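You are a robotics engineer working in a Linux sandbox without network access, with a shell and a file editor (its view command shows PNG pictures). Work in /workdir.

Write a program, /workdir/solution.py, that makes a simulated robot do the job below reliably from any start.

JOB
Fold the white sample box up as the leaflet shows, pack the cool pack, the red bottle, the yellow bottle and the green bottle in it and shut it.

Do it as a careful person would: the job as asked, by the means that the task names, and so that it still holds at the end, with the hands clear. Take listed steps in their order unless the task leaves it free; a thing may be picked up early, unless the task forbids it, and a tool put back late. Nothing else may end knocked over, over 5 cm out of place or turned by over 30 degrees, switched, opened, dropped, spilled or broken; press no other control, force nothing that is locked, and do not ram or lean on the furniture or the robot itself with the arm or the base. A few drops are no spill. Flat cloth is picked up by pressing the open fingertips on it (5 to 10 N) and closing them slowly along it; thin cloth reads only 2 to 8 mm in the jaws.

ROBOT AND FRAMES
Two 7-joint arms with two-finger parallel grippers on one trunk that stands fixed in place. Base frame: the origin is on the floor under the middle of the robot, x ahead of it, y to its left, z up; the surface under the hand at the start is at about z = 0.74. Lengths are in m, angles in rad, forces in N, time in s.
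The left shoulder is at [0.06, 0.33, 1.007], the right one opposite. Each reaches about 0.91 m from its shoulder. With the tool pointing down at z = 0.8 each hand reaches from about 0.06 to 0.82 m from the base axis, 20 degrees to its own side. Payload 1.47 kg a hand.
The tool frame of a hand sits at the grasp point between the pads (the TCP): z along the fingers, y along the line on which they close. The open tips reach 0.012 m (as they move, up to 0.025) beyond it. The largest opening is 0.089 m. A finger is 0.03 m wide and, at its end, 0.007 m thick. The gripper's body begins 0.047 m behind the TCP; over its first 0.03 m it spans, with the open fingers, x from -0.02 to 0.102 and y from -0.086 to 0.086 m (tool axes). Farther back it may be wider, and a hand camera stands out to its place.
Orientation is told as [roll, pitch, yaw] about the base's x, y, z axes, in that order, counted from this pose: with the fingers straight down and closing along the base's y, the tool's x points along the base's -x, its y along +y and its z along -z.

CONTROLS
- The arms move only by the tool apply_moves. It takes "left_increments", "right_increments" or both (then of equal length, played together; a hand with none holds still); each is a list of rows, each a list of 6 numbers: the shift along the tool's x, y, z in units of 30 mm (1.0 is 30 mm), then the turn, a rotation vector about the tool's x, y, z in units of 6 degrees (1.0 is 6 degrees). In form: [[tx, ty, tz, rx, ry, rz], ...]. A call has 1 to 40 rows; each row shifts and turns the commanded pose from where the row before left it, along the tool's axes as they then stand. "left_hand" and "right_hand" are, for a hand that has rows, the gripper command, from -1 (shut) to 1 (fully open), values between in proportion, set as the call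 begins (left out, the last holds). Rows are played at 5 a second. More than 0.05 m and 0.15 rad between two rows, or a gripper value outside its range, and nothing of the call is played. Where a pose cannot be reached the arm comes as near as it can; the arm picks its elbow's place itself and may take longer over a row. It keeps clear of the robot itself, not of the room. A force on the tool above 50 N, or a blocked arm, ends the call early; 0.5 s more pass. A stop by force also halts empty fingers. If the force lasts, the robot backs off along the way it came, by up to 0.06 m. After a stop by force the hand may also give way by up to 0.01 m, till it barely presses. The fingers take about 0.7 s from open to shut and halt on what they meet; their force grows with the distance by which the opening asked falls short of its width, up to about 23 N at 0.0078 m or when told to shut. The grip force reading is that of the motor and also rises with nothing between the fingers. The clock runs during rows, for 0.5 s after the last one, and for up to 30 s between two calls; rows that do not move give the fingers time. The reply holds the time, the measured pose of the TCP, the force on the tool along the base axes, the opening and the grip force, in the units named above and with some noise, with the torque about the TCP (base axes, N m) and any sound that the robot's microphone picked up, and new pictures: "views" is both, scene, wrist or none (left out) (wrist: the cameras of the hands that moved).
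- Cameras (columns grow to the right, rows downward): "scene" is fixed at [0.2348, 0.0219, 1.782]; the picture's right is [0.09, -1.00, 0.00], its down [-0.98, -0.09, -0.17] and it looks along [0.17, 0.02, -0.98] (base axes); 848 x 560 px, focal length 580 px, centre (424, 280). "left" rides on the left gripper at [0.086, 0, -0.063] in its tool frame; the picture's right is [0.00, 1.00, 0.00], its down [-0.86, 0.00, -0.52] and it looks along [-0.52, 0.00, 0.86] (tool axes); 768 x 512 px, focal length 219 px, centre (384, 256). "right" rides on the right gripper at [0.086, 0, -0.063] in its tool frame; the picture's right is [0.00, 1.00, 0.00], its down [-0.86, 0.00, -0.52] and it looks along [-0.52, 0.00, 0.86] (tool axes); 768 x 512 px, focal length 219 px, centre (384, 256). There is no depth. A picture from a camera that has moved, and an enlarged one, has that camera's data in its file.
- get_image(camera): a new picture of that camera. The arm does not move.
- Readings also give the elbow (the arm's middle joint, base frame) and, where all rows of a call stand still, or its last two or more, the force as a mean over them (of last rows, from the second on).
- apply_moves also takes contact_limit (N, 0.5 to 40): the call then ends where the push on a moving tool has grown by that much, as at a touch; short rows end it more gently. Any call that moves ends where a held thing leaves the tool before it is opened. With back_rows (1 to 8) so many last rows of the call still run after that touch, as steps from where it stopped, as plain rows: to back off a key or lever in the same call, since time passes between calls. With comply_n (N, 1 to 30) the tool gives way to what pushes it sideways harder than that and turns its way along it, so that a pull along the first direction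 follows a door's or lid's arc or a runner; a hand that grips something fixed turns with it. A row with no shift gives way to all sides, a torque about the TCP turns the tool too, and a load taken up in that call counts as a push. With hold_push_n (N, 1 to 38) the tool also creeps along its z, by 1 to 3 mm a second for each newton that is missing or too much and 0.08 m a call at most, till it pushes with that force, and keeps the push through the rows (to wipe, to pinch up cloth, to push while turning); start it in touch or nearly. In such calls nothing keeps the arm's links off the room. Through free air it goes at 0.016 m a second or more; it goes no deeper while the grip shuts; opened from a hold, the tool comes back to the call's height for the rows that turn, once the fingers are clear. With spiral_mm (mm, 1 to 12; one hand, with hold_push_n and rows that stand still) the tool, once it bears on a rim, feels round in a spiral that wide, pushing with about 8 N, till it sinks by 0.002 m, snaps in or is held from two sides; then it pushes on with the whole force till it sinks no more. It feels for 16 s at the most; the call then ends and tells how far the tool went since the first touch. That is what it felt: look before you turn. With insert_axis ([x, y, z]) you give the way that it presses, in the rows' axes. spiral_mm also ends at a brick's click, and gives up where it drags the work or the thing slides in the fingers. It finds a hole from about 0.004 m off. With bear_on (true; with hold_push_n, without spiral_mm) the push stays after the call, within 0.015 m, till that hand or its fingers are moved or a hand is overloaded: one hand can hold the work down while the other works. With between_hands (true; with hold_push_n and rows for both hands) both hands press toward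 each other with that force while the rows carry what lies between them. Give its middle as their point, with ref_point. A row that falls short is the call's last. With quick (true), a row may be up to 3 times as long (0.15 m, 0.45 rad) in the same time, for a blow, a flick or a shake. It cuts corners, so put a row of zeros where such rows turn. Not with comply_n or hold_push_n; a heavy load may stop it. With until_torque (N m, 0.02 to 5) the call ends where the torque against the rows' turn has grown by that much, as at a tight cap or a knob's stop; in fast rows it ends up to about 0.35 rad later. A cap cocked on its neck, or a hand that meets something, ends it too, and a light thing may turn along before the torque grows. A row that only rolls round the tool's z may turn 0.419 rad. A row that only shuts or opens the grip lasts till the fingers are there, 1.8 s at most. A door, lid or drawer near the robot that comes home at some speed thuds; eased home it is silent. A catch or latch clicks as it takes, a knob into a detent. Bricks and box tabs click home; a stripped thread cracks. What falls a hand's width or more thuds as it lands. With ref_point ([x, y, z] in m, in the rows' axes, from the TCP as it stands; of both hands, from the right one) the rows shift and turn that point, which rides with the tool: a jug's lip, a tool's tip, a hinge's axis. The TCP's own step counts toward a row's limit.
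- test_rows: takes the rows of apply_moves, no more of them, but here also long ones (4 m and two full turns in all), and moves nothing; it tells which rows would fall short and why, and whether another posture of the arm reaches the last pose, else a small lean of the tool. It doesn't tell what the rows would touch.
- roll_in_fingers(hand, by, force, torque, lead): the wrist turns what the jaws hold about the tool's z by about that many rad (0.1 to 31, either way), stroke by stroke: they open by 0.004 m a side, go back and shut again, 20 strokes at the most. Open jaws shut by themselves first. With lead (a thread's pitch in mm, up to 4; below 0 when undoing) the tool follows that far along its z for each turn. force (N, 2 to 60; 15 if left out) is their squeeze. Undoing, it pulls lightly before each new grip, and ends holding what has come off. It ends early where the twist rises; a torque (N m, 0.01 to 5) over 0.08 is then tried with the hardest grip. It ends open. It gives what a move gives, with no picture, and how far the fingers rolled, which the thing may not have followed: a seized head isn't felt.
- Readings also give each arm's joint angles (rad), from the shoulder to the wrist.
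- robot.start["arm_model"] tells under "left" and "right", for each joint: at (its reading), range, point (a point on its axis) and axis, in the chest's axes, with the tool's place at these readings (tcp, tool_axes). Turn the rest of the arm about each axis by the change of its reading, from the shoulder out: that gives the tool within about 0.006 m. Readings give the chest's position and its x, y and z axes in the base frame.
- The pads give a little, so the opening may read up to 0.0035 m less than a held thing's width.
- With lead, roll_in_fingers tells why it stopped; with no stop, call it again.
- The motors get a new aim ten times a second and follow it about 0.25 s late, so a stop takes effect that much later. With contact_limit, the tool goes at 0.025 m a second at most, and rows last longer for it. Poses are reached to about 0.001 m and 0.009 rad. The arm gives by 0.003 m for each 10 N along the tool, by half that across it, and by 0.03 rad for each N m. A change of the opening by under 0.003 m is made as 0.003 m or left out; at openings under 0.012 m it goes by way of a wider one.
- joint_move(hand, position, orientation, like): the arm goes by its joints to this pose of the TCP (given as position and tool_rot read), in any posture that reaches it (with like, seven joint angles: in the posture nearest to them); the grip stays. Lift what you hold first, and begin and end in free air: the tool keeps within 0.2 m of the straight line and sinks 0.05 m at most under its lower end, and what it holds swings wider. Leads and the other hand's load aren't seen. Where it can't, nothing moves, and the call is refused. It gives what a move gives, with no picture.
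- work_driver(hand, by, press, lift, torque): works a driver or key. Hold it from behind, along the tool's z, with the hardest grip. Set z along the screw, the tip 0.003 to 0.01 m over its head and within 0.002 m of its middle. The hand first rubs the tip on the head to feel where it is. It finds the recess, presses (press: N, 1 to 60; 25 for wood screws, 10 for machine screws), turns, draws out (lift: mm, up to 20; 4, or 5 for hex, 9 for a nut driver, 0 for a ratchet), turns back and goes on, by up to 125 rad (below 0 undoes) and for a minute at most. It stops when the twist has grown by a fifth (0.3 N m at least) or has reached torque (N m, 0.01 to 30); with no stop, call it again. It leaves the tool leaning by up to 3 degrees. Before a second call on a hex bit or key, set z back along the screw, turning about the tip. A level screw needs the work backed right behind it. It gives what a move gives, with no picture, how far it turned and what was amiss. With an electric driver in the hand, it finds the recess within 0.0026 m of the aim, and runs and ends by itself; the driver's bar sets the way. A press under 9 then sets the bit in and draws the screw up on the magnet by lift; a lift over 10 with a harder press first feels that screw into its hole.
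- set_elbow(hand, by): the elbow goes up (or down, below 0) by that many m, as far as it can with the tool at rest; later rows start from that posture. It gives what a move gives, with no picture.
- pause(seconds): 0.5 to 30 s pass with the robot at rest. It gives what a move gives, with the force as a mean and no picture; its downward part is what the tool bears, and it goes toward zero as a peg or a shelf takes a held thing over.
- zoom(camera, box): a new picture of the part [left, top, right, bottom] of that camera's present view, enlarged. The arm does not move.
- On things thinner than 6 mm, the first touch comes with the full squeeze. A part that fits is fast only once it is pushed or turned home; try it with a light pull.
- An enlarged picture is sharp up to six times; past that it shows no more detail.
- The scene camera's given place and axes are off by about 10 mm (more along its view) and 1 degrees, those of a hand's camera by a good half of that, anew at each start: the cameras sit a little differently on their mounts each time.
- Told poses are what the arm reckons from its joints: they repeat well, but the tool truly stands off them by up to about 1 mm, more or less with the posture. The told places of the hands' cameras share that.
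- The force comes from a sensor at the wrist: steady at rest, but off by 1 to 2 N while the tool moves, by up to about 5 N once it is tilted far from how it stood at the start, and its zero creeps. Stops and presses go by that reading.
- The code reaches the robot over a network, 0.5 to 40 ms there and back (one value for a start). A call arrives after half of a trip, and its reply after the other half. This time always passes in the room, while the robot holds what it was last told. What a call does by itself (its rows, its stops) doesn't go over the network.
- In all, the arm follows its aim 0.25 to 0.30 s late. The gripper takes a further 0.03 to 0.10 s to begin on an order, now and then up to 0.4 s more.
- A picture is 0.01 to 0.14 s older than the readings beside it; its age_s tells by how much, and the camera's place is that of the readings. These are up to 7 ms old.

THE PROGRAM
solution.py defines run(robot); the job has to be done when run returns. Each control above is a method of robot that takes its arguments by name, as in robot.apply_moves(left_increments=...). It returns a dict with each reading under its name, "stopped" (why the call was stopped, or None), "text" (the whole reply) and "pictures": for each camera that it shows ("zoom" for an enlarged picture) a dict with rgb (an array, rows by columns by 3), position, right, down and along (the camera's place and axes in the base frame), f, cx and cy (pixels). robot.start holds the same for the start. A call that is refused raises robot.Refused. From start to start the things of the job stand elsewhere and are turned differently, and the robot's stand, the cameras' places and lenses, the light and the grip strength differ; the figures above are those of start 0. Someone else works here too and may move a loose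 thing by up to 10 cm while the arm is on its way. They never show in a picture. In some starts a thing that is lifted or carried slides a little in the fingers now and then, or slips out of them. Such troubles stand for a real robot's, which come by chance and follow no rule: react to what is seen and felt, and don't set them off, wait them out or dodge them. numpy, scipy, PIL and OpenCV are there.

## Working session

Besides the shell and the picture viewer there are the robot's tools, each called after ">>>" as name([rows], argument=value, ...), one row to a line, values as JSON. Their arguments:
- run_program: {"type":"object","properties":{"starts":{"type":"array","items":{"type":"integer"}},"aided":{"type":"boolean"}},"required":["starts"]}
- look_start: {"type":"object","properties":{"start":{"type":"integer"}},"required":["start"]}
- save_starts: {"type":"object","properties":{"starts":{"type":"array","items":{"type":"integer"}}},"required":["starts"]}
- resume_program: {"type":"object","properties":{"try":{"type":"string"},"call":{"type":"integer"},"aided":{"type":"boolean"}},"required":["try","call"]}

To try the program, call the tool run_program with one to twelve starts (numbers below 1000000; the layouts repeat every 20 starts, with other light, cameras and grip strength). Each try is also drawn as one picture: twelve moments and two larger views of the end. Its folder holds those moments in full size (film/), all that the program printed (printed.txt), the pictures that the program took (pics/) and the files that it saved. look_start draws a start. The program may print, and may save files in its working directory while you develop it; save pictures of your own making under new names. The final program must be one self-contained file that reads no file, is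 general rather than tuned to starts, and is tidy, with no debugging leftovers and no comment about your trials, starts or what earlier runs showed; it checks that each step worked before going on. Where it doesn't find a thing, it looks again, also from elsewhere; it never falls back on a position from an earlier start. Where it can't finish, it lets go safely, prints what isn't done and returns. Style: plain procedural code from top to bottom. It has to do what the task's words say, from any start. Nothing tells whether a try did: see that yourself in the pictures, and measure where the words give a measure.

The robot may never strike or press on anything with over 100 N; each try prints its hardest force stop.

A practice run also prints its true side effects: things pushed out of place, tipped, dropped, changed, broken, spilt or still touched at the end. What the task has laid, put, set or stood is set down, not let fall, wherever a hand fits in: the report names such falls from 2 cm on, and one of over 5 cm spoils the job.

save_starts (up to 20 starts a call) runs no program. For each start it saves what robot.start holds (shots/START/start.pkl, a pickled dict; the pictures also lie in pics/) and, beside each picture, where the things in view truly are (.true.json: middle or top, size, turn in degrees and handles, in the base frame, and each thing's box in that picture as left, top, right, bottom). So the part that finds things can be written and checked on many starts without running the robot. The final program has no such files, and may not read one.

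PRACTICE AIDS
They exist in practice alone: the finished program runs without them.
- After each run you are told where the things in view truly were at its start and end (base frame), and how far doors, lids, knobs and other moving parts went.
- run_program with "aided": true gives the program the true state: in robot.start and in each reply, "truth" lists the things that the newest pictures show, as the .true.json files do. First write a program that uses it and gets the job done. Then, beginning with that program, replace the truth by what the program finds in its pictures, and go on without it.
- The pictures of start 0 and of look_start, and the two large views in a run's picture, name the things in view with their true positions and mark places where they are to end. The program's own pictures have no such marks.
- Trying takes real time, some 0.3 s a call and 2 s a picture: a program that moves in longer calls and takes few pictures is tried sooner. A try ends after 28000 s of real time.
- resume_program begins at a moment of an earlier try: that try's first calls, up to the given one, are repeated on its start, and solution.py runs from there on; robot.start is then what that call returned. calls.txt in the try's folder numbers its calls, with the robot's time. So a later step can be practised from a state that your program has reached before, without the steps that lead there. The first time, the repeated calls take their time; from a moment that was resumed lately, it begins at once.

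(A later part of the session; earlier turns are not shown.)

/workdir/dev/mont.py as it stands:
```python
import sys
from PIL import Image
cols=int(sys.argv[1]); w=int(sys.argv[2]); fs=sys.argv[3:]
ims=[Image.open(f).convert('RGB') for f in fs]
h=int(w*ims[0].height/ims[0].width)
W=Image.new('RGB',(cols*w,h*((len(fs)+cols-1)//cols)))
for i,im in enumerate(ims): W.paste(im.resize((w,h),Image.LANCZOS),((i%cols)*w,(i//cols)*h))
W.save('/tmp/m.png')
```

>>> run_program(starts=[21,25], aided=true)

```text
start 21: the program ran to its end; ended at 659 s after 328 calls; force stops 0; side effects: none; picture: runs/068_start21/film.png
truly, at the start (base frame, m): white sample box middle [0.434, 0.331, 0.741], turned -46.0 degrees; cool pack middle [0.482, -0.095, 0.758], turned 27.0 degrees; white sample box inside top [0.435, 0.333, 0.743], turned -46.0 degrees; red bottle middle [0.407, -0.2, 0.763], turned 27.0 degrees; yellow bottle middle [0.38, -0.146, 0.763], turned 27.0 degrees; green bottle middle [0.353, -0.092, 0.763], turned 27.0 degrees; white sample board middle [0.428, -0.122, 0.744], turned 27.0 degrees; white sample box right front ear middle [0.45, 0.182, 0.741], turned to -0.0 degrees (shut 90.0, open 0.0); white sample box wall top middle [0.351, 0.25, 0.741], turned to -0.0 degrees (shut 90.0, open 0.0); white sample box front wall middle [0.369, 0.268, 0.741], turned to -0.0 degrees (shut 90.0, open 0.0); white sample box inner wall middle [0.334, 0.233, 0.741], turned to 0.0 degrees (shut 90.0, open 0.0); white sample box right side middle [0.516, 0.247, 0.741], turned to 0.0 degrees (shut 90.0, open 0.0); white sample box right back ear middle [0.581, 0.31, 0.741], turned to 0.0 degrees (shut 90.0, open 0.0); white sample box left front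 ear middle [0.285, 0.351, 0.741], turned to -0.0 degrees (shut 90.0, open 0.0); white sample box back wall middle [0.499, 0.395, 0.741], turned to -0.0 degrees (shut 90.0, open 0.0); white sample box left side middle [0.351, 0.416, 0.741], turned to 0.0 degrees (shut 90.0, open 0.0)
truly, at the end (base frame, m): white sample box middle [0.43, 0.22, 0.741], turned -93.0 degrees; cool pack middle [0.482, -0.095, 0.758], turned 27.0 degrees; white sample box inside top [0.432, 0.22, 0.743], turned -93.0 degrees; red bottle middle [0.407, -0.2, 0.763], turned 27.0 degrees; yellow bottle middle [0.38, -0.146, 0.763], turned 27.0 degrees; green bottle middle [0.353, -0.092, 0.763], turned 27.0 degrees; white sample box left lid wing middle [0.582, 0.313, 0.821], turned to 52.4 degrees (shut 90.0, open 0.0); white sample box right lid wing middle [0.57, 0.109, 0.821], turned to 50.5 degrees (shut 90.0, open 0.0); white sample box left side middle [0.436, 0.317, 0.763], turned to 88.9 degrees (shut 90.0, open 0.0); white sample box right side middle [0.424, 0.123, 0.763], turned to 89.3 degrees (shut 90.0, open 0.0); white sample box left back ear middle [0.5, 0.288, 0.763], turned to 89.9 degrees (shut 90.0, open 0.0); white sample box right back ear middle [0.491, 0.144, 0.763], turned to 90.2 degrees (shut 90.0, open 0.0); white sample box wall top middle [0.364, 0.224, 0.785], turned to 86.5 degrees (shut 90.0, open 0.0); white sample box lid middle [0.582, 0.211, 0.81], turned to 0.4 degrees (shut 90.0, open 0.0); white sample box lid flap middle [0.63, 0.208, 0.868], turned to 54.5 degrees (shut 90.0, open 0.0); white sample box back wall middle [0.516, 0.215, 0.755], turned to 39.3 degrees (shut 90.0, open 0.0)
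truly, parts that move: white sample box right front ear turns from 90 (shut) to 0 (open) degrees: -0 at the start, -9.5 to 169.3 on the way, 89.5 at the end; white sample box wall top turns from 90 (shut) to 0 (open) degrees: -0 at the start, -0 to 97.8 on the way, 86.5 at the end; white sample box front wall turns from 90 (shut) to 0 (open) degrees: -0 at the start, -0.1 to 91.7 on the way, 89.3 at the end; white sample box inner wall turns from 90 (shut) to 0 (open) degrees: 0 at the start, 0 to 101.3 on the way, 92.5 at the end; white sample box right side turns from 90 (shut) to 0 (open) degrees: 0 at the start, 0 to 139.4 on the way, 89.3 at the end; white sample box right back ear turns from 90 (shut) to 0 (open) degrees: 0 at the start, -9.5 to 172 on the way, 90.2 at the end; white sample box left front ear turns from 90 (shut) to 0 (open) degrees: -0 at the start, -19.4 to 167.1 on the way, 89.5 at the end; white sample box back wall turns from 90 (shut) to 0 (open) degrees: -0 at the start, -0.4 to 82.1 on the way, 39.3 at the end
FAILED in wings 326 <run_path>.Trouble: the left wing is not in the fingers

start 25: the program ran to its end; ended at 784 s after 363 calls; force stops 0; side effects: none; picture: runs/068_start25/film.png
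truly, at the start (base frame, m): white sample box middle [0.487, 0.222, 0.741], turned 17.0 degrees; cool pack middle [0.451, -0.051, 0.758], turned -177.0 degrees; white sample box inside top [0.487, 0.223, 0.743], turned 17.0 degrees; red bottle middle [0.56, 0.015, 0.763], turned -177.0 degrees; yellow bottle middle [0.564, -0.045, 0.763], turned -177.0 degrees; green bottle middle [0.567, -0.105, 0.763], turned -177.0 degrees; white sample box back wall middle [0.461, 0.309, 0.741], turned to -0.0 degrees (shut 90.0, open 0.0); white sample box front wall middle [0.513, 0.135, 0.741], turned to -0.0 degrees (shut 90.0, open 0.0); white sample box left side middle [0.374, 0.188, 0.741], turned to 0.0 degrees (shut 90.0, open 0.0); white sample box right side middle [0.601, 0.256, 0.741], turned to 0.0 degrees (shut 90.0, open 0.0); white sample box wall top middle [0.521, 0.111, 0.741], turned to -0.0 degrees (shut 90.0, open 0.0); white sample box left back ear middle [0.349, 0.274, 0.741], turned to 0.0 degrees (shut 90.0, open 0.0); white sample box right back ear middle [0.574, 0.342, 0.741], turned to 0.0 degrees (shut 90.0, open 0.0); white sample box inner wall middle [0.528, 0.088, 0.741], turned to 0.0 degrees (shut 90.0, open 0.0); white sample box left front ear middle [0.401, 0.099, 0.741], turned to -0.0 degrees (shut 90.0, open 0.0); white sample box right front ear middle [0.627, 0.167, 0.741], turned to -0.0 degrees (shut 90.0, open 0.0)
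truly, at the end (base frame, m): white sample box middle [0.419, 0.224, 0.741], turned -91.0 degrees; cool pack middle [0.451, -0.051, 0.758], turned -177.0 degrees; white sample box inside top [0.421, 0.224, 0.743], turned -91.0 degrees; red bottle middle [0.56, 0.015, 0.763], turned -177.0 degrees; yellow bottle middle [0.564, -0.045, 0.763], turned -177.0 degrees; green bottle middle [0.567, -0.105, 0.763], turned -177.0 degrees; white sample box left lid wing middle [0.567, 0.324, 0.821], turned to 53.0 degrees (shut 90.0, open 0.0); white sample box right lid wing middle [0.565, 0.12, 0.82], turned to 50.2 degrees (shut 90.0, open 0.0); white sample box right side middle [0.418, 0.128, 0.763], turned to 89.4 degrees (shut 90.0, open 0.0); white sample box left side middle [0.421, 0.321, 0.763], turned to 89.0 degrees (shut 90.0, open 0.0); white sample box right back ear middle [0.484, 0.151, 0.763], turned to 90.0 degrees (shut 90.0, open 0.0); white sample box left back ear middle [0.486, 0.296, 0.763], turned to 89.9 degrees (shut 90.0, open 0.0); white sample box wall top middle [0.353, 0.225, 0.785], turned to 87.8 degrees (shut 90.0, open 0.0); white sample box lid middle [0.572, 0.222, 0.809], turned to 0.3 degrees (shut 90.0, open 0.0); white sample box back wall middle [0.505, 0.223, 0.755], turned to 38.9 degrees (shut 90.0, open 0.0); white sample box lid flap middle [0.62, 0.222, 0.866], turned to 54.1 degrees (shut 90.0, open 0.0)
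truly, parts that move: white sample box back wall turns from 90 (shut) to 0 (open) degrees: -0 at the start, -0.2 to 81.5 on the way, 38.9 at the end; white sample box front wall turns from 90 (shut) to 0 (open) degrees: -0 at the start, -0 to 91.7 on the way, 89.3 at the end; white sample box left side turns from 90 (shut) to 0 (open) degrees: 0 at the start, 0 to 144.5 on the way, 89 at the end; white sample box right side turns from 90 (shut) to 0 (open) degrees: 0 at the start, 0 to 138.6 on the way, 89.4 at the end; white sample box wall top turns from 90 (shut) to 0 (open) degrees: -0 at the start, -0 to 97.7 on the way, 87.8 at the end; white sample box left back ear turns from 90 (shut) to 0 (open) degrees: 0 at the start, -21.2 to 172 on the way, 89.9 at the end; white sample box right back ear turns from 90 (shut) to 0 (open) degrees: 0 at the start, -7.6 to 172 on the way, 90 at the end; white sample box inner wall turns from 90 (shut) to 0 (open) degrees: 0 at the start, 0 to 109.1 on the way, 91.2 at the end
FAILED in wings 361 <run_path>.Trouble: the left wing is not in the fingers
```

```bash
cd /workdir; cat runs/068_start21/log.txt | cut -c1-250; cat runs/068_start25/log.txt | cut -c1-250; tail -75 runs/068_start21/trace.txt | cut -c1-200
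```

```text
   [20] STOP stopped in row 2 (left hand): the held thing left the tool; the commanded pose is now the 
[38] t78 laid box 449 257 -62.7 seen 0.92 err [1.  0.2] 0.1 
[85] t162 sides box 449 257 -62.7 seen 0.95 err [1.2 0.3] 0.1 ls 74/74 lfe -7/-6 lbe -7/-6 rs 72/72
[117] t215 fears box 448 256 -62.7 seen 0.93 err [0.8 0.2] 0.0 ls 67/67 lfe 86/87 lbe -7/-6 rs 64/64 rfe 87/88
   [171] HEARD click, click
[172] t322 front box 449 256 -62.0 seen 0.93 err [0.1 0.8] -0.2 front 90/89 top 84/80 inner 95/99 ls 89/88 lfe 90/90 lbe -8/-6 rs 89/90 rfe 90/90
[220] t409 ears box 435 221 -91.6 seen 0.91 err [0.4 0.7] -0.3 front 90/89 top 84/86 inner 95/93 ls 89/89 lfe 90/90 lbe 91/90 rs 89/90 rfe 90/90 rbe 91/90
[266] t520 NOT DONE box 431 222 -92.0 seen 0.84 err [0.5 0.8] 0.0 front 90/? top 84/86 inner 95/? back 38/? ls 89/89 lfe 90/90 lbe 90/90 lw 51/51 rs 89/89 rfe 90/90 rbe 90/90 rw 50/50
[281] TROUBLE the left wing is not in the fingers
[286] t566 NOT DONE box 431 221 -92.5 seen 0.88 err [0.2 1. ] -0.5 front 90/? top 84/86 inner 95/? back 40/? ls 89/89 lfe 90/90 lbe 90/90 lw 52/52 rs 89/89 rfe 90/90 rbe 91/90 rw 50/50
[301] TROUBLE the left wing is not in the fingers
[306] t612 NOT DONE box 431 220 -93.1 seen 0.87 err [0.5 1. ] -0.1 front 90/? top 84/86 inner 95/? back 40/? ls 89/89 lfe 90/90 lbe 90/90 lw 52/52 rs 89/89 rfe 90/90 rbe 90/90 rw 50/50
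[321] TROUBLE the left wing is not in the fingers
[326] t657 NOT DONE box 431 219 -93.6 seen 0.88 err [0.5 1.1] -0.6 front 90/? top 84/86 inner 95/? back 40/? ls 89/89 lfe 90/90 lbe 90/90 lw 53/52 rs 89/89 rfe 90/90 rbe 91/90 rw 50/50
Traceback (most recent call last):
  File "solution.py", line 1878, in stages
    f(); report(n); save(n)
    ~^^
  File "solution.py", line 1402, in fold_lid
    work(fold_wings_and_flap, lambda: overview(folds), lambda: all(S.box[name] > 30 for name in ('back',) + parts))
    ~~~~^^^^^^^^^^^^^^^^^^^^^^^^^^^^^^^^^^^^^^^^^^^^^^^^^^^^^^^^^^^^^^^^^^^^^^^^^^^^^^^^^^^^^^^^^^^^^^^^^^^^^^^^^^^
  File "solution.py", line 1937, in work
    return _work(step, look, done2, tries)
  File "solution.py", line 628, in work
    raise Trouble(reason)
<run_path>.Trouble: the left wing is not in the fingers

[328] t657 failed box 431 219 -93.6 seen 0.88 err [0.5 1.1] -0.6 front 90/? top 84/86 inner 95/? back 40/? ls 89/89 lfe 90/90 lbe 90/90 lw 53/52 rs 89/89 rfe 90/90 rbe 91/90 rw 50/50
   [21] STOP stopped in row 2 (left hand): the held thing left the tool; the commanded pose is now the 
[39] t80 laid box 448 232 -54.1 seen 0.82 err [-0.2  0.1] -0.0 
[88] t171 sides box 448 232 -54.3 seen 0.77 err [-0.1 -0.1] 0.0 ls 73/74 lfe -6/-8 lbe -8/-8 rs 71/72
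[105] t200 NOT DONE box 447 231 -54.3 seen 0.72 err [-0.1  0.1] -0.0 ls 66/66 lfe 20/88 lbe -8/-8 rs 71/72
[137] t263 NOT DONE box 447 230 -54.3 seen 0.74 err [-0.1 -0. ] -0.2 ls 66/66 lfe 92/92 lbe -8/-8 rs 63/64 rfe 0/87
[153] t297 fears box 446 231 -54.3 seen 0.75 err [-0.1 -0.2] -0.1 ls 66/66 lfe 92/92 lbe -8/-8 rs 62/63 rfe 92/92
   [184] STOP stopped in row 3 (right hand): the held thing left the tool; the commanded pose is now the
   [206] HEARD click, click
[207] t405 front box 443 233 -53.2 seen 0.86 err [-1.3 -0. ] 0.0 front 90/89 top 84/79 inner 95/100 ls 89/88 lfe 90/90 lbe -7/-8 rs 89/90 rfe 90/90
[255] t498 ears box 429 222 -91.9 seen 0.74 err [-0.3  0.2] 0.1 front 90/89 top 84/87 inner 95/92 ls 89/89 lfe 90/90 lbe 91/90 rs 89/90 rfe 90/90 rbe 91/90
[301] t614 NOT DONE box 423 224 -91.8 seen 0.69 err [-0.2  0. ] 0.2 front 90/? top 84/87 inner 95/? back 37/? ls 89/89 lfe 90/90 lbe 90/90 lw 48/49 rs 89/90 rfe 90/90 rbe 90/90 rw 48/50
[316] TROUBLE the left wing is not in the fingers
[321] t668 NOT DONE box 422 224 -91.4 seen 0.71 err [-0.3  0.3] -0.4 front 90/? top 84/88 inner 95/? back 40/? ls 89/89 lfe 90/90 lbe 90/90 lw 53/53 rs 89/90 rfe 90/90 rbe 90/90 rw 48/50
[336] TROUBLE the left wing is not in the fingers
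[341] t720 NOT DONE box 421 224 -90.9 seen 0.69 err [0. 1.] 0.1 front 90/? top 84/88 inner 95/? back 40/? ls 89/89 lfe 90/90 lbe 90/90 lw 52/53 rs 89/89 rfe 90/90 rbe 91/90 rw 48/50
[356] TROUBLE the left wing is not in the fingers
[361] t774 NOT DONE box 420 224 -90.6 seen 0.69 err [-0.1  0.5] 0.4 front 90/? top 84/88 inner 95/? back 40/? ls 89/89 lfe 90/90 lbe 90/90 lw 52/53 rs 89/89 rfe 90/90 rbe 90/90 rw 48/50
Traceback (most recent call last):
  File "solution.py", line 1878, in stages
    f(); report(n); save(n)
    ~^^
  File "solution.py", line 1402, in fold_lid
    work(fold_wings_and_flap, lambda: overview(folds), lambda: all(S.box[name] > 30 for name in ('back',) + parts))
    ~~~~^^^^^^^^^^^^^^^^^^^^^^^^^^^^^^^^^^^^^^^^^^^^^^^^^^^^^^^^^^^^^^^^^^^^^^^^^^^^^^^^^^^^^^^^^^^^^^^^^^^^^^^^^^^
  File "solution.py", line 1937, in work
    return _work(step, look, done2, tries)
  File "solution.py", line 628, in work
    raise Trouble(reason)
<run_path>.Trouble: the left wing is not in the fingers

[363] t774 failed box 420 224 -90.6 seen 0.69 err [-0.1  0.5] 0.4 front 90/? top 84/88 inner 95/? back 40/? ls 89/89 lfe 90/90 lbe 90/90 lw 52/53 rs 89/89 rfe 90/90 rbe 90/90 rw 48/50
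254 track:739<check_place:764<hover:774 left true [-0.8 -6.1] -0.5 front 89 top 86 inner 93 lid 8 flap 55 ls 89 lfe 90 lw 51 rbe 90 rw 50
255 travel:589<hover:778<take_front:1277 | L5 tip[-49.3 -64.1  73.4] F[-0.1 -0.   0.2] g40.1
256 track:739<check_place:764<hover:779 left true [-1.  -0.1] 0.1 front 89 top 86 inner 93 lid 8 flap 55 ls 89 lfe 90 lw 51 rbe 90 rw 50
257 take_front:1278<fold_wings_and_flap:1392<fold_lid:1402 | L1 tip[-49.3 -64.7  73.4] F[0.1 0.1 0.3] g40.1
258 lower:540<take_front:1279<fold_wings_and_flap:1392 | L6 tip[-49.2 -64.6  10.2] F[-0.   0.2  0.1] g40.1
259 take_front:1280<fold_wings_and_flap:1392<fold_lid:1402 | L4 tip[-49.3 -64.8   9.1] F[-0.4 -0.5  0.1] g9.6
260 fold_wings_and_flap:1393<fold_lid:1402 | R3 tip[105.2  59.5 132.3] F[-0.  -0.7  0.4] g49.7
261 fold_wings_and_flap:1394<fold_lid:1402 | R6 tip[119.9  41.2 219.5] F[ 0.3 -1.5  0.1] g49.7
262 leave_front:1197<fold_wings_and_flap:1395<fold_lid:1402 | L3 tip[-49.2 -64.6   9.5] F[-0.2  0.   0.2] g30.5
263 leave_front:1198<fold_wings_and_flap:1395<fold_lid:1402 | L3 tip[-49.4 -64.5  75.8] F[ 0.  -0.1  0.2] g30.5
264 travel:589<overview:755<fold_lid:1402 | L15 tip[-115.    30.9  169.8] F[-0.3 -0.   0.3] g30.5 | R15 tip[115.2  29.4 172.4] F[ 0.3 -1.1  0.2] g49.7
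265 track:739<overview:756<fold_lid:1402 left true [-1.2  1.5] 0.2 top 86 ls 89 lfe 90 lbe 90 lw 51 rs 89 rfe 90 rbe 90 rw 50
266 track:739<overview:756<fold_lid:1402 right true [-1.2  1.5] 0.2 top 86 ls 89 lfe 90 lbe 90 lw 51 rs 89 rfe 90 rbe 90 rw 50
267 travel:589<stand_by:1286<raise_back:1353 | L7 tip[-149.8   50.8  100.4] F[-0.3  0.3 -0.3] g0.0
268 travel:589<hover:772<take_front:1277 | R15 tip[ 49.2 -65.3  72.4] F[ 0.8 -0.6 -0.1] g39.6
269 track:739<check_place:764<hover:774 right true [-0.5 -0.9] 0.1 front 89 top 86 inner 93 ls 89 lfe 90 lbe 90 lw 51 rs 89 rfe 90 rbe 90
270 take_front:1278<raise_back:1354<fold_wings_and_flap:1379 | R1 tip[ 50.  -65.1  73.2] F[ 0.4 -0.8  0.1] g39.6
271 lower:540<take_front:1279<raise_back:1354 | R6 tip[ 49.6 -65.3   9.8] F[ 0.6 -1.   0.2] g39.6
272 take_front:1280<raise_back:1354<fold_wings_and_flap:1379 | R4 tip[ 49.6 -65.2   9.1] F[ 0.6 -1.1  0.5] g9.6
273 travel:589<raise_back:1355<fold_wings_and_flap:1379 | L17 tip[-160.2  164.9   79.7] F[-1.1  0.4  0.2] g88.8
274 lower:540<raise_back:1356<fold_wings_and_flap:1379 | L6 tip[-156.2  165.    12.1] F[-1.   0.2 -0.1] g88.8
275 raise_back:1358<fold_wings_and_flap:1379<fold_lid:1402 | R3 tip[ 49.4 -65.    9.2] F[ 0.5 -1.2  0.4] g9.1
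276 raise_back:1359<fold_wings_and_flap:1379<fold_lid:1402 | L8 tip[-113.2  165.6   11.5] F[-1.2  0.2  0. ] g88.8
277 raise_back:1360<fold_wings_and_flap:1379<fold_lid:1402 | L9 tip[-112.7  153.6   31.3] F[-0.9  0.4 -0.1] g88.8 | R9 tip[ 49.4 -65.1   9.2] F[ 0.4 -1.1  0.3] g9.1
278 raise_back:1362<fold_wings_and_flap:1379<fold_lid:1402 | R1 tip[ 49.6 -64.9   8.9] F[-0.1 -1.4  5. ] g9.1
279 raise_back:1363<fold_wings_and_flap:1379<fold_lid:1402 | L26 tip[-107.7   51.5  142.1] F[-0.2 -0.1  0.2] g88.8 | R0 tip[ 49.8 -65.    8.9] F[-0. -1.  5.] g9.1
280 lower:540<pinch_card:1336<raise_back:1364 | L3 tip[-107.6   51.4  142. ] F[-0.2  0.   0.1] g88.8 | R0 tip[ 49.8 -65.    8.9] F[-0.  -1.1  4.9] g9.1
281 pinch_card:1337<raise_back:1364<fold_wings_and_flap:1379 | L4 tip[-105.6   53.7  130.2] F[-0.2  0.   0.1] g0.0 | R0 tip[ 49.8 -64.9   8.9] F[-0.1 -0.8  4.8] g9.1
282 let_go:608<let_go:1940<fold_lid:1402 | R4 tip[ 49.9 -65.1   8.7] F[ 0.5 -0.8  0.5] g19.2
283 let_go:613<let_go:1940<fold_lid:1402 | L9 tip[-113.9   44.1  178.1] F[-0.4 -0.   0.1] g0.0 | R9 tip[ 50.3 -65.9 125.7] F[ 0.1 -1.1  0.4] g19.2
284 travel:589<overview:755<fold_lid:1402 | L15 tip[-114.7   31.2  169.6] F[-0.3  0.1  0.2] g0.0 | R15 tip[115.2  30.  169.9] F[-0.2 -1.1  0.2] g19.2
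285 track:739<overview:756<fold_lid:1402 left true [1.  0.1] 0.1 top 86 ls 89 lfe 90 lbe 90 lw 52 rs 89 rfe 90 rbe 90 rw 50
286 track:739<overview:756<fold_lid:1402 right true [1.  0.1] 0.1 top 86 ls 89 lfe 90 lbe 90 lw 52 rs 89 rfe 90 rbe 90 rw 50
287 travel:589<stand_by:1286<raise_back:1353 | L7 tip[-150.1   50.7   99.3] F[-0.2  0.4 -0.1] g0.0
288 travel:589<hover:772<take_front:1277 | R15 tip[ 49.5 -65.2  73. ] F[ 0.3 -1.8  0.4] g40.3
289 track:739<check_place:764<hover:774 right true [-0.3 -1. ] 0.2 front 89 top 86 inner 93 ls 89 lfe 90 lbe 90 lw 52 rs 89 rfe 90 rbe 90
290 take_front:1278<raise_back:1354<fold_wings_and_flap:1379 | R1 tip[ 50.2 -65.   73.1] F[ 0.6 -1.5  0.3] g40.3
291 lower:540<take_front:1279<raise_back:1354 | R6 tip[ 49.9 -64.9  10.4] F[ 0.3 -1.   0.4] g40.3
292 take_front:1280<raise_back:1354<fold_wings_and_flap:1379 | R4 tip[ 49.8 -64.8   8.5] F[ 0.2 -0.9  0.4] g9.6
293 travel:589<raise_back:1355<fold_wings_and_flap:1379 | L17 tip[-160.4  165.7   78.5] F[-1.   0.5  0. ] g88.8
294 lower:540<raise_back:1356<fold_wings_and_flap:1379 | L6 tip[-155.7  165.5   10.5] F[-1.   0.3  0.2] g88.8
295 raise_back:1358<fold_wings_and_flap:1379<fold_lid:1402 | R3 tip[ 49.8 -64.8   8.5] F[ 0.5 -0.9  0.7] g9.1
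296 raise_back:1359<fold_wings_and_flap:1379<fold_lid:1402 | L8 tip[-112.6  165.7   10.6] F[-1.2  0.3  0.2] g88.8
297 raise_back:1360<fold_wings_and_flap:1379<fold_lid:1402 | L9 tip[-111.9  153.5   30.5] F[-1.1  0.3  0.1] g88.8 | R9 tip[ 49.8 -64.8   8.5] F[ 0.3 -0.9  0.5] g9.1
298 raise_back:1362<fold_wings_and_flap:1379<fold_lid:1402 | R1 tip[ 49.9 -65.    8.4] F[ 0.5 -0.9  4.7] g9.1
299 raise_back:1363<fold_wings_and_flap:1379<fold_lid:1402 | L26 tip[-107.    51.2  141.2] F[-0.4 -0.2  0.2] g88.8 | R0 tip[ 50.  -65.    8.3] F[-0.5 -0.8  5. ] g9.1
300 lower:540<pinch_card:1336<raise_back:1364 | L3 tip[-107.    51.2  141.2] F[-0.3 -0.   0.1] g88.8 | R0 tip[ 50.  -65.    8.3] F[-0.5 -0.8  4.8] g9.1
301 pinch_card:1337<raise_back:1364<fold_wings_and_flap:1379 | L4 tip[-105.    53.7  129.5] F[-0.3 -0.   0.1] g0.0 | R0 tip[ 49.9 -65.1   8.3] F[-0.5 -0.8  4.7] g9.1
302 let_go:608<let_go:1940<fold_lid:1402 | R4 tip[ 50.1 -65.1   8.1] F[ 0.1 -0.8  0.4] g19.2
303 let_go:613<let_go:1940<fold_lid:1402 | L9 tip[-112.9   44.1  178.1] F[-0.5 -0.   0.4] g0.0 | R9 tip[ 51.  -66.8 125.2] F[-0.2 -1.1  0.3] g19.2
304 travel:589<overview:755<fold_lid:1402 | L15 tip[-115.4   32.   169.4] F[ 0.1 -0.   0.2] g0.0 | R15 tip[115.1  29.8 169.9] F[ 0.4 -0.7  0.2] g19.2
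305 track:739<overview:756<fold_lid:1402 left true [0.8 0.3] -0.5 top 86 ls 89 lfe 90 lbe 90 lw 52 rs 89 rfe 90 rbe 90 rw 50
306 track:739<overview:756<fold_lid:1402 right true [0.8 0.3] -0.5 top 86 ls 89 lfe 90 lbe 90 lw 52 rs 89 rfe 90 rbe 90 rw 50
307 travel:589<stand_by:1286<raise_back:1353 | L7 tip[-150.2   51.3   98.8] F[-0.4  0.4 -0. ] g0.0
308 travel:589<hover:772<take_front:1277 | R15 tip[ 49.6 -65.2  73. ] F[ 0.1 -0.7  0.5] g40.3
309 track:739<check_place:764<hover:774 right true [-0.4 -1.1] 0.3 front 89 top 86 inner 92 ls 89 lfe 90 lbe 90 lw 52 rs 89 rfe 90 rbe 90
310 take_front:1278<raise_back:1354<fold_wings_and_flap:1379 | R1 tip[ 49.2 -65.7  73.1] F[ 0.1 -1.1  0.6] g40.3
311 lower:540<take_front:1279<raise_back:1354 | R6 tip[ 49.7 -65.1   9.8] F[ 0.2 -1.3  0.1] g40.3
312 take_front:1280<raise_back:1354<fold_wings_and_flap:1379 | R4 tip[ 49.7 -65.1   8.9] F[ 0.1 -1.3  0.3] g9.6
313 travel:589<raise_back:1355<fold_wings_and_flap:1379 | L17 tip[-160.6  165.5   78.3] F[-1.   0.1 -0.1] g88.8
314 lower:540<raise_back:1356<fold_wings_and_flap:1379 | L6 tip[-155.6  165.2   10.4] F[-1.1  0.2  0.2] g88.8
315 raise_back:1358<fold_wings_and_flap:1379<fold_lid:1402 | R3 tip[ 49.6 -65.1   8.9] F[ 0.3 -0.7  0.1] g9.1
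316 raise_back:1359<fold_wings_and_flap:1379<fold_lid:1402 | L8 tip[-112.7  165.3   10.1] F[-1.3  0.2  0.2] g88.8
317 raise_back:1360<fold_wings_and_flap:1379<fold_lid:1402 | L9 tip[-111.9  153.2   29.7] F[-1.2  0.1  0.2] g88.8 | R9 tip[ 49.6 -65.1   8.9] F[ 0.3 -0.6  0.2] g9.1
318 raise_back:1362<fold_wings_and_flap:1379<fold_lid:1402 | R1 tip[ 49.9 -65.3   8.8] F[-1.3 -0.3  3.3] g9.1
319 raise_back:1363<fold_wings_and_flap:1379<fold_lid:1402 | L26 tip[-107.6   50.8  141.1] F[-0.5 -0.2  0.1] g88.8 | R0 tip[ 50.1 -65.4   8.7] F[-0.3 -0.7  4.5] g9.1
320 lower:540<pinch_card:1336<raise_back:1364 | L3 tip[-107.6   50.8  141.1] F[-0.6 -0.   0.1] g88.8 | R0 tip[ 50.1 -65.4   8.7] F[-0.3 -0.9  4.5] g9.1
321 pinch_card:1337<raise_back:1364<fold_wings_and_flap:1379 | L4 tip[-105.6   53.1  129.3] F[-0.6 -0.   0.1] g0.0 | R0 tip[ 50.1 -65.5   8.7] F[-0.4 -0.9  4.3] g9.1
322 let_go:608<let_go:1940<fold_lid:1402 | R4 tip[ 50.3 -65.6   8.5] F[ 0.3 -0.7  0. ] g19.2
323 let_go:613<let_go:1940<fold_lid:1402 | L9 tip[-112.9   43.6  177.8] F[-0.6 -0.   0.3] g0.0 | R9 tip[ 51.3 -66.  124.9] F[ 0.4 -0.8  0.2] g19.2
324 travel:589<overview:755<fold_lid:1402 | L15 tip[-115.1   31.1  168.8] F[-0.4 -0.   0.5] g0.0 | R15 tip[115.7  29.3 169.3] F[-0.1 -0.5  0.1] g19.2
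325 track:739<overview:756<fold_lid:1402 left true [ 0.8 -0.5] 0.1 top 86 ls 89 lfe 90 lbe 90 lw 52 rs 89 rfe 90 rbe 90 rw 50
326 track:739<overview:756<fold_lid:1402 right true [ 0.8 -0.5] 0.1 top 86 ls 89 lfe 90 lbe 90 lw 52 rs 89 rfe 90 rbe 90 rw 50
327  left true [-0.5 -1.1] 0.6 top 86 ls 89 lfe 90 lbe 90 lw 52 rs 89 rfe 90 rbe 90 rw 50
328  right true [-0.5 -1.1] 0.6 top 86 ls 89 lfe 90 lbe 90 lw 52 rs 89 rfe 90 rbe 90 rw 50
```

```bash
cd /workdir; cat t/show.py t/lib.py; python3 t/show.py 068_start21 265 266
```

```text
import sys
exec(open('/workdir/t/lib.py').read())
run = sys.argv[1]; files = []
for n in sys.argv[2:]:
    for v in rec('/workdir/runs/'+run, int(n)):
        S.mounts = v.d['mounts']; S.mount_doubt = 2; v = [w for w in rec('/workdir/runs/'+run, int(n)) if w.hand == v.hand][0]
        b = v.d['box']; draw(v, b, '/tmp/s%s.png' % n); files.append('/tmp/s%s.png' % n)
        f = fit_box([v], b, {}, (2,)); print(n, v.hand, 'seen %.2f merit %.0f' % (f['seen'], f['merit']))
import os; os.system('python3 /workdir/dev/mont.py 2 750 ' + ' '.join(files))
import glob, json, pickle, time, numpy as np
from PIL import Image
exec(''.join(open(f).read() for f in sorted(glob.glob('/workdir/src/[a-y]_*.py'))))
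np.set_printoptions(precision=2, suppress=True, linewidth=170)
def reset():
    S.table = 740.0; S.mounts = {(h, k): 0.0 for h in HANDS for k in range(6)}; S.mount_doubt = 5
reset()
def truth(n):
    T = {}
    for c in ('scene', 'left', 'right'):
        for t in json.load(open(f'/workdir/shots/{n}/pics/000_{c}.true.json'))['things']: T[t['name']] = t
    return T
def start(n): return pickle.load(open(f'/workdir/shots/{n}/start.pkl', 'rb'))
def draw(view, box, name, k=2, crop=True):
    im = cv2.resize(view.rgb, None, fx=k, fy=k, interpolation=cv2.INTER_CUBIC)
    m = cv2.resize(view.clear, None, fx=k, fy=k) < 0.5
    im[m] = im[m]*[0.6, 0.6, 0.6]+[60, 0, 60]
    mounts = box if ('left', 0) in box else None
    idx, found, across, w = match_edges(view, box, mounts, 2)
    px = project(view, placed_rims(box)[0][idx], mounts)
    for p, f, a, s in zip(px, found, across, w):
        ok = s > 0.3 and abs((p-f) @ a) < 1
        cv2.circle(im, tuple(int(v) for v in ((p*k-0.5)*16).round()), 18, (0, 200, 0) if ok else (255, 0, 0), -1, cv2.LINE_AA, 4)
    if crop and len(px):
        c = (px.min(0)+px.max(0))/2*k; r = max((px.max(0)-px.min(0))*[1, 1.5])*k/2+30
        Image.fromarray(im).crop((c[0]-r, c[1]-r/1.5, c[0]+r, c[1]+r/1.5)).save(name)
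    else: Image.fromarray(im).save(name)
_d = open('/workdir/t/devlog.py').read()
exec(_d[_d.index("TN = {"):_d.index("def report")])
def rec(run, n):
    """view(s) saved at call n of a run"""
    d = pickle.load(open(f'{run}/v{n:03d}.pkl', 'rb')); out = {}
    if run not in rec.idx: rec.idx[run] = {(tuple(np.round(j['position'], 4)), round(j['age_s'], 3), round(j['f'])): f for f in glob.glob(run+'/pics/*.json') if 'true' not in f for j in [json.load(open(f))]}
    for k, p in d['pics'].items():
        if k == 'scene': continue
        f = rec.idx[run].get((tuple(np.round(p['position'], 4)), round(p['age_s'], 3), round(p['f'])))
        if f is None: f = min(rec.idx[run].items(), key=lambda kv: np.linalg.norm(np.array(kv[0][0])-p['position'])+abs(kv[0][1]-p['age_s'])*1e-2+abs(kv[0][2]-p['f']))[1]
        p['rgb'] = np.array(Image.open(f[:-4]+'png').convert('RGB'))
        v = make_view({**d['reply'], 'pictures': {k: p}}, k); v.d = d; v.n = n; v.file = f[:-4]+'png'
        v.T = {t['name'].replace('white sample ', ''): t for t in d['reply'].get('truth') or []}; v.true = true_box(v.T); out[k] = v
    return list(out.values())
rec.idx = {}
def recs(run): return [v for f in sorted(glob.glob(run+'/v*.pkl')) for v in rec(run, int(f.split('/v')[-1][:-4]))]
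def err(b, t): return np.r_[vec(b['x']-t['x'], b['y']-t['y'], 0) @ turn(UP, t['yaw'])[:, :2], wrap(b['yaw']-t['yaw'])]
265 left seen 0.35 merit 16
266 right seen 0.42 merit 40
```

View /tmp/m.png

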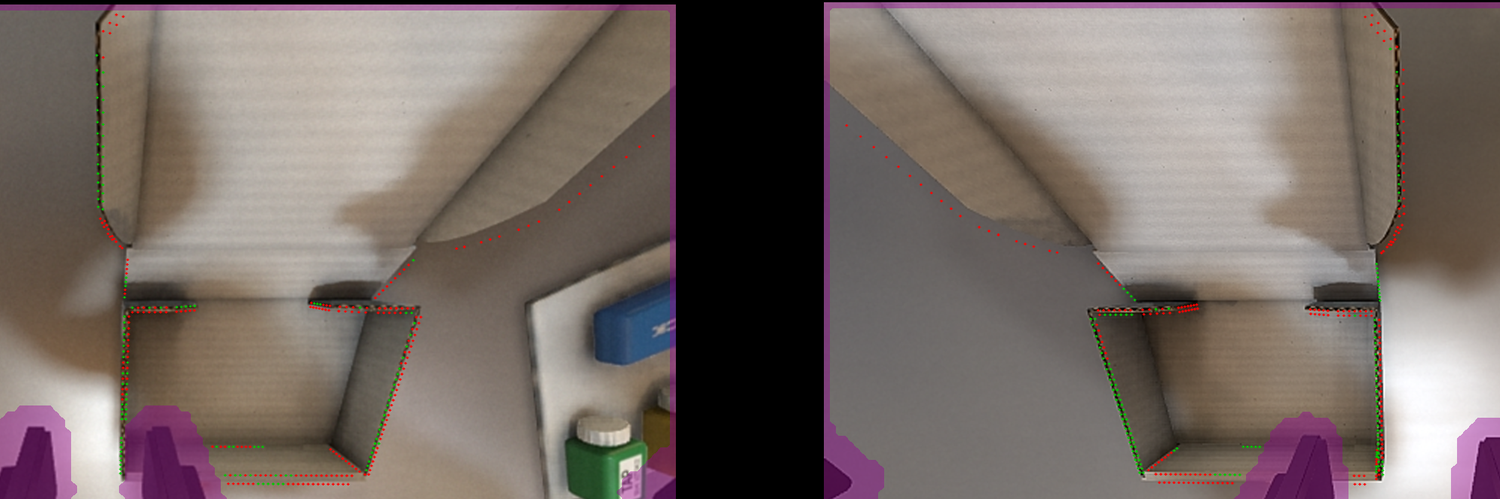

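```bash
cd /workdir; python3 t/show.py 068_start25 104 105 136 137
```

```text
104 left seen 0.54 merit 73
105 right seen 0.45 merit 47
136 left seen 0.20 merit -30
137 right seen 0.24 merit -19
```

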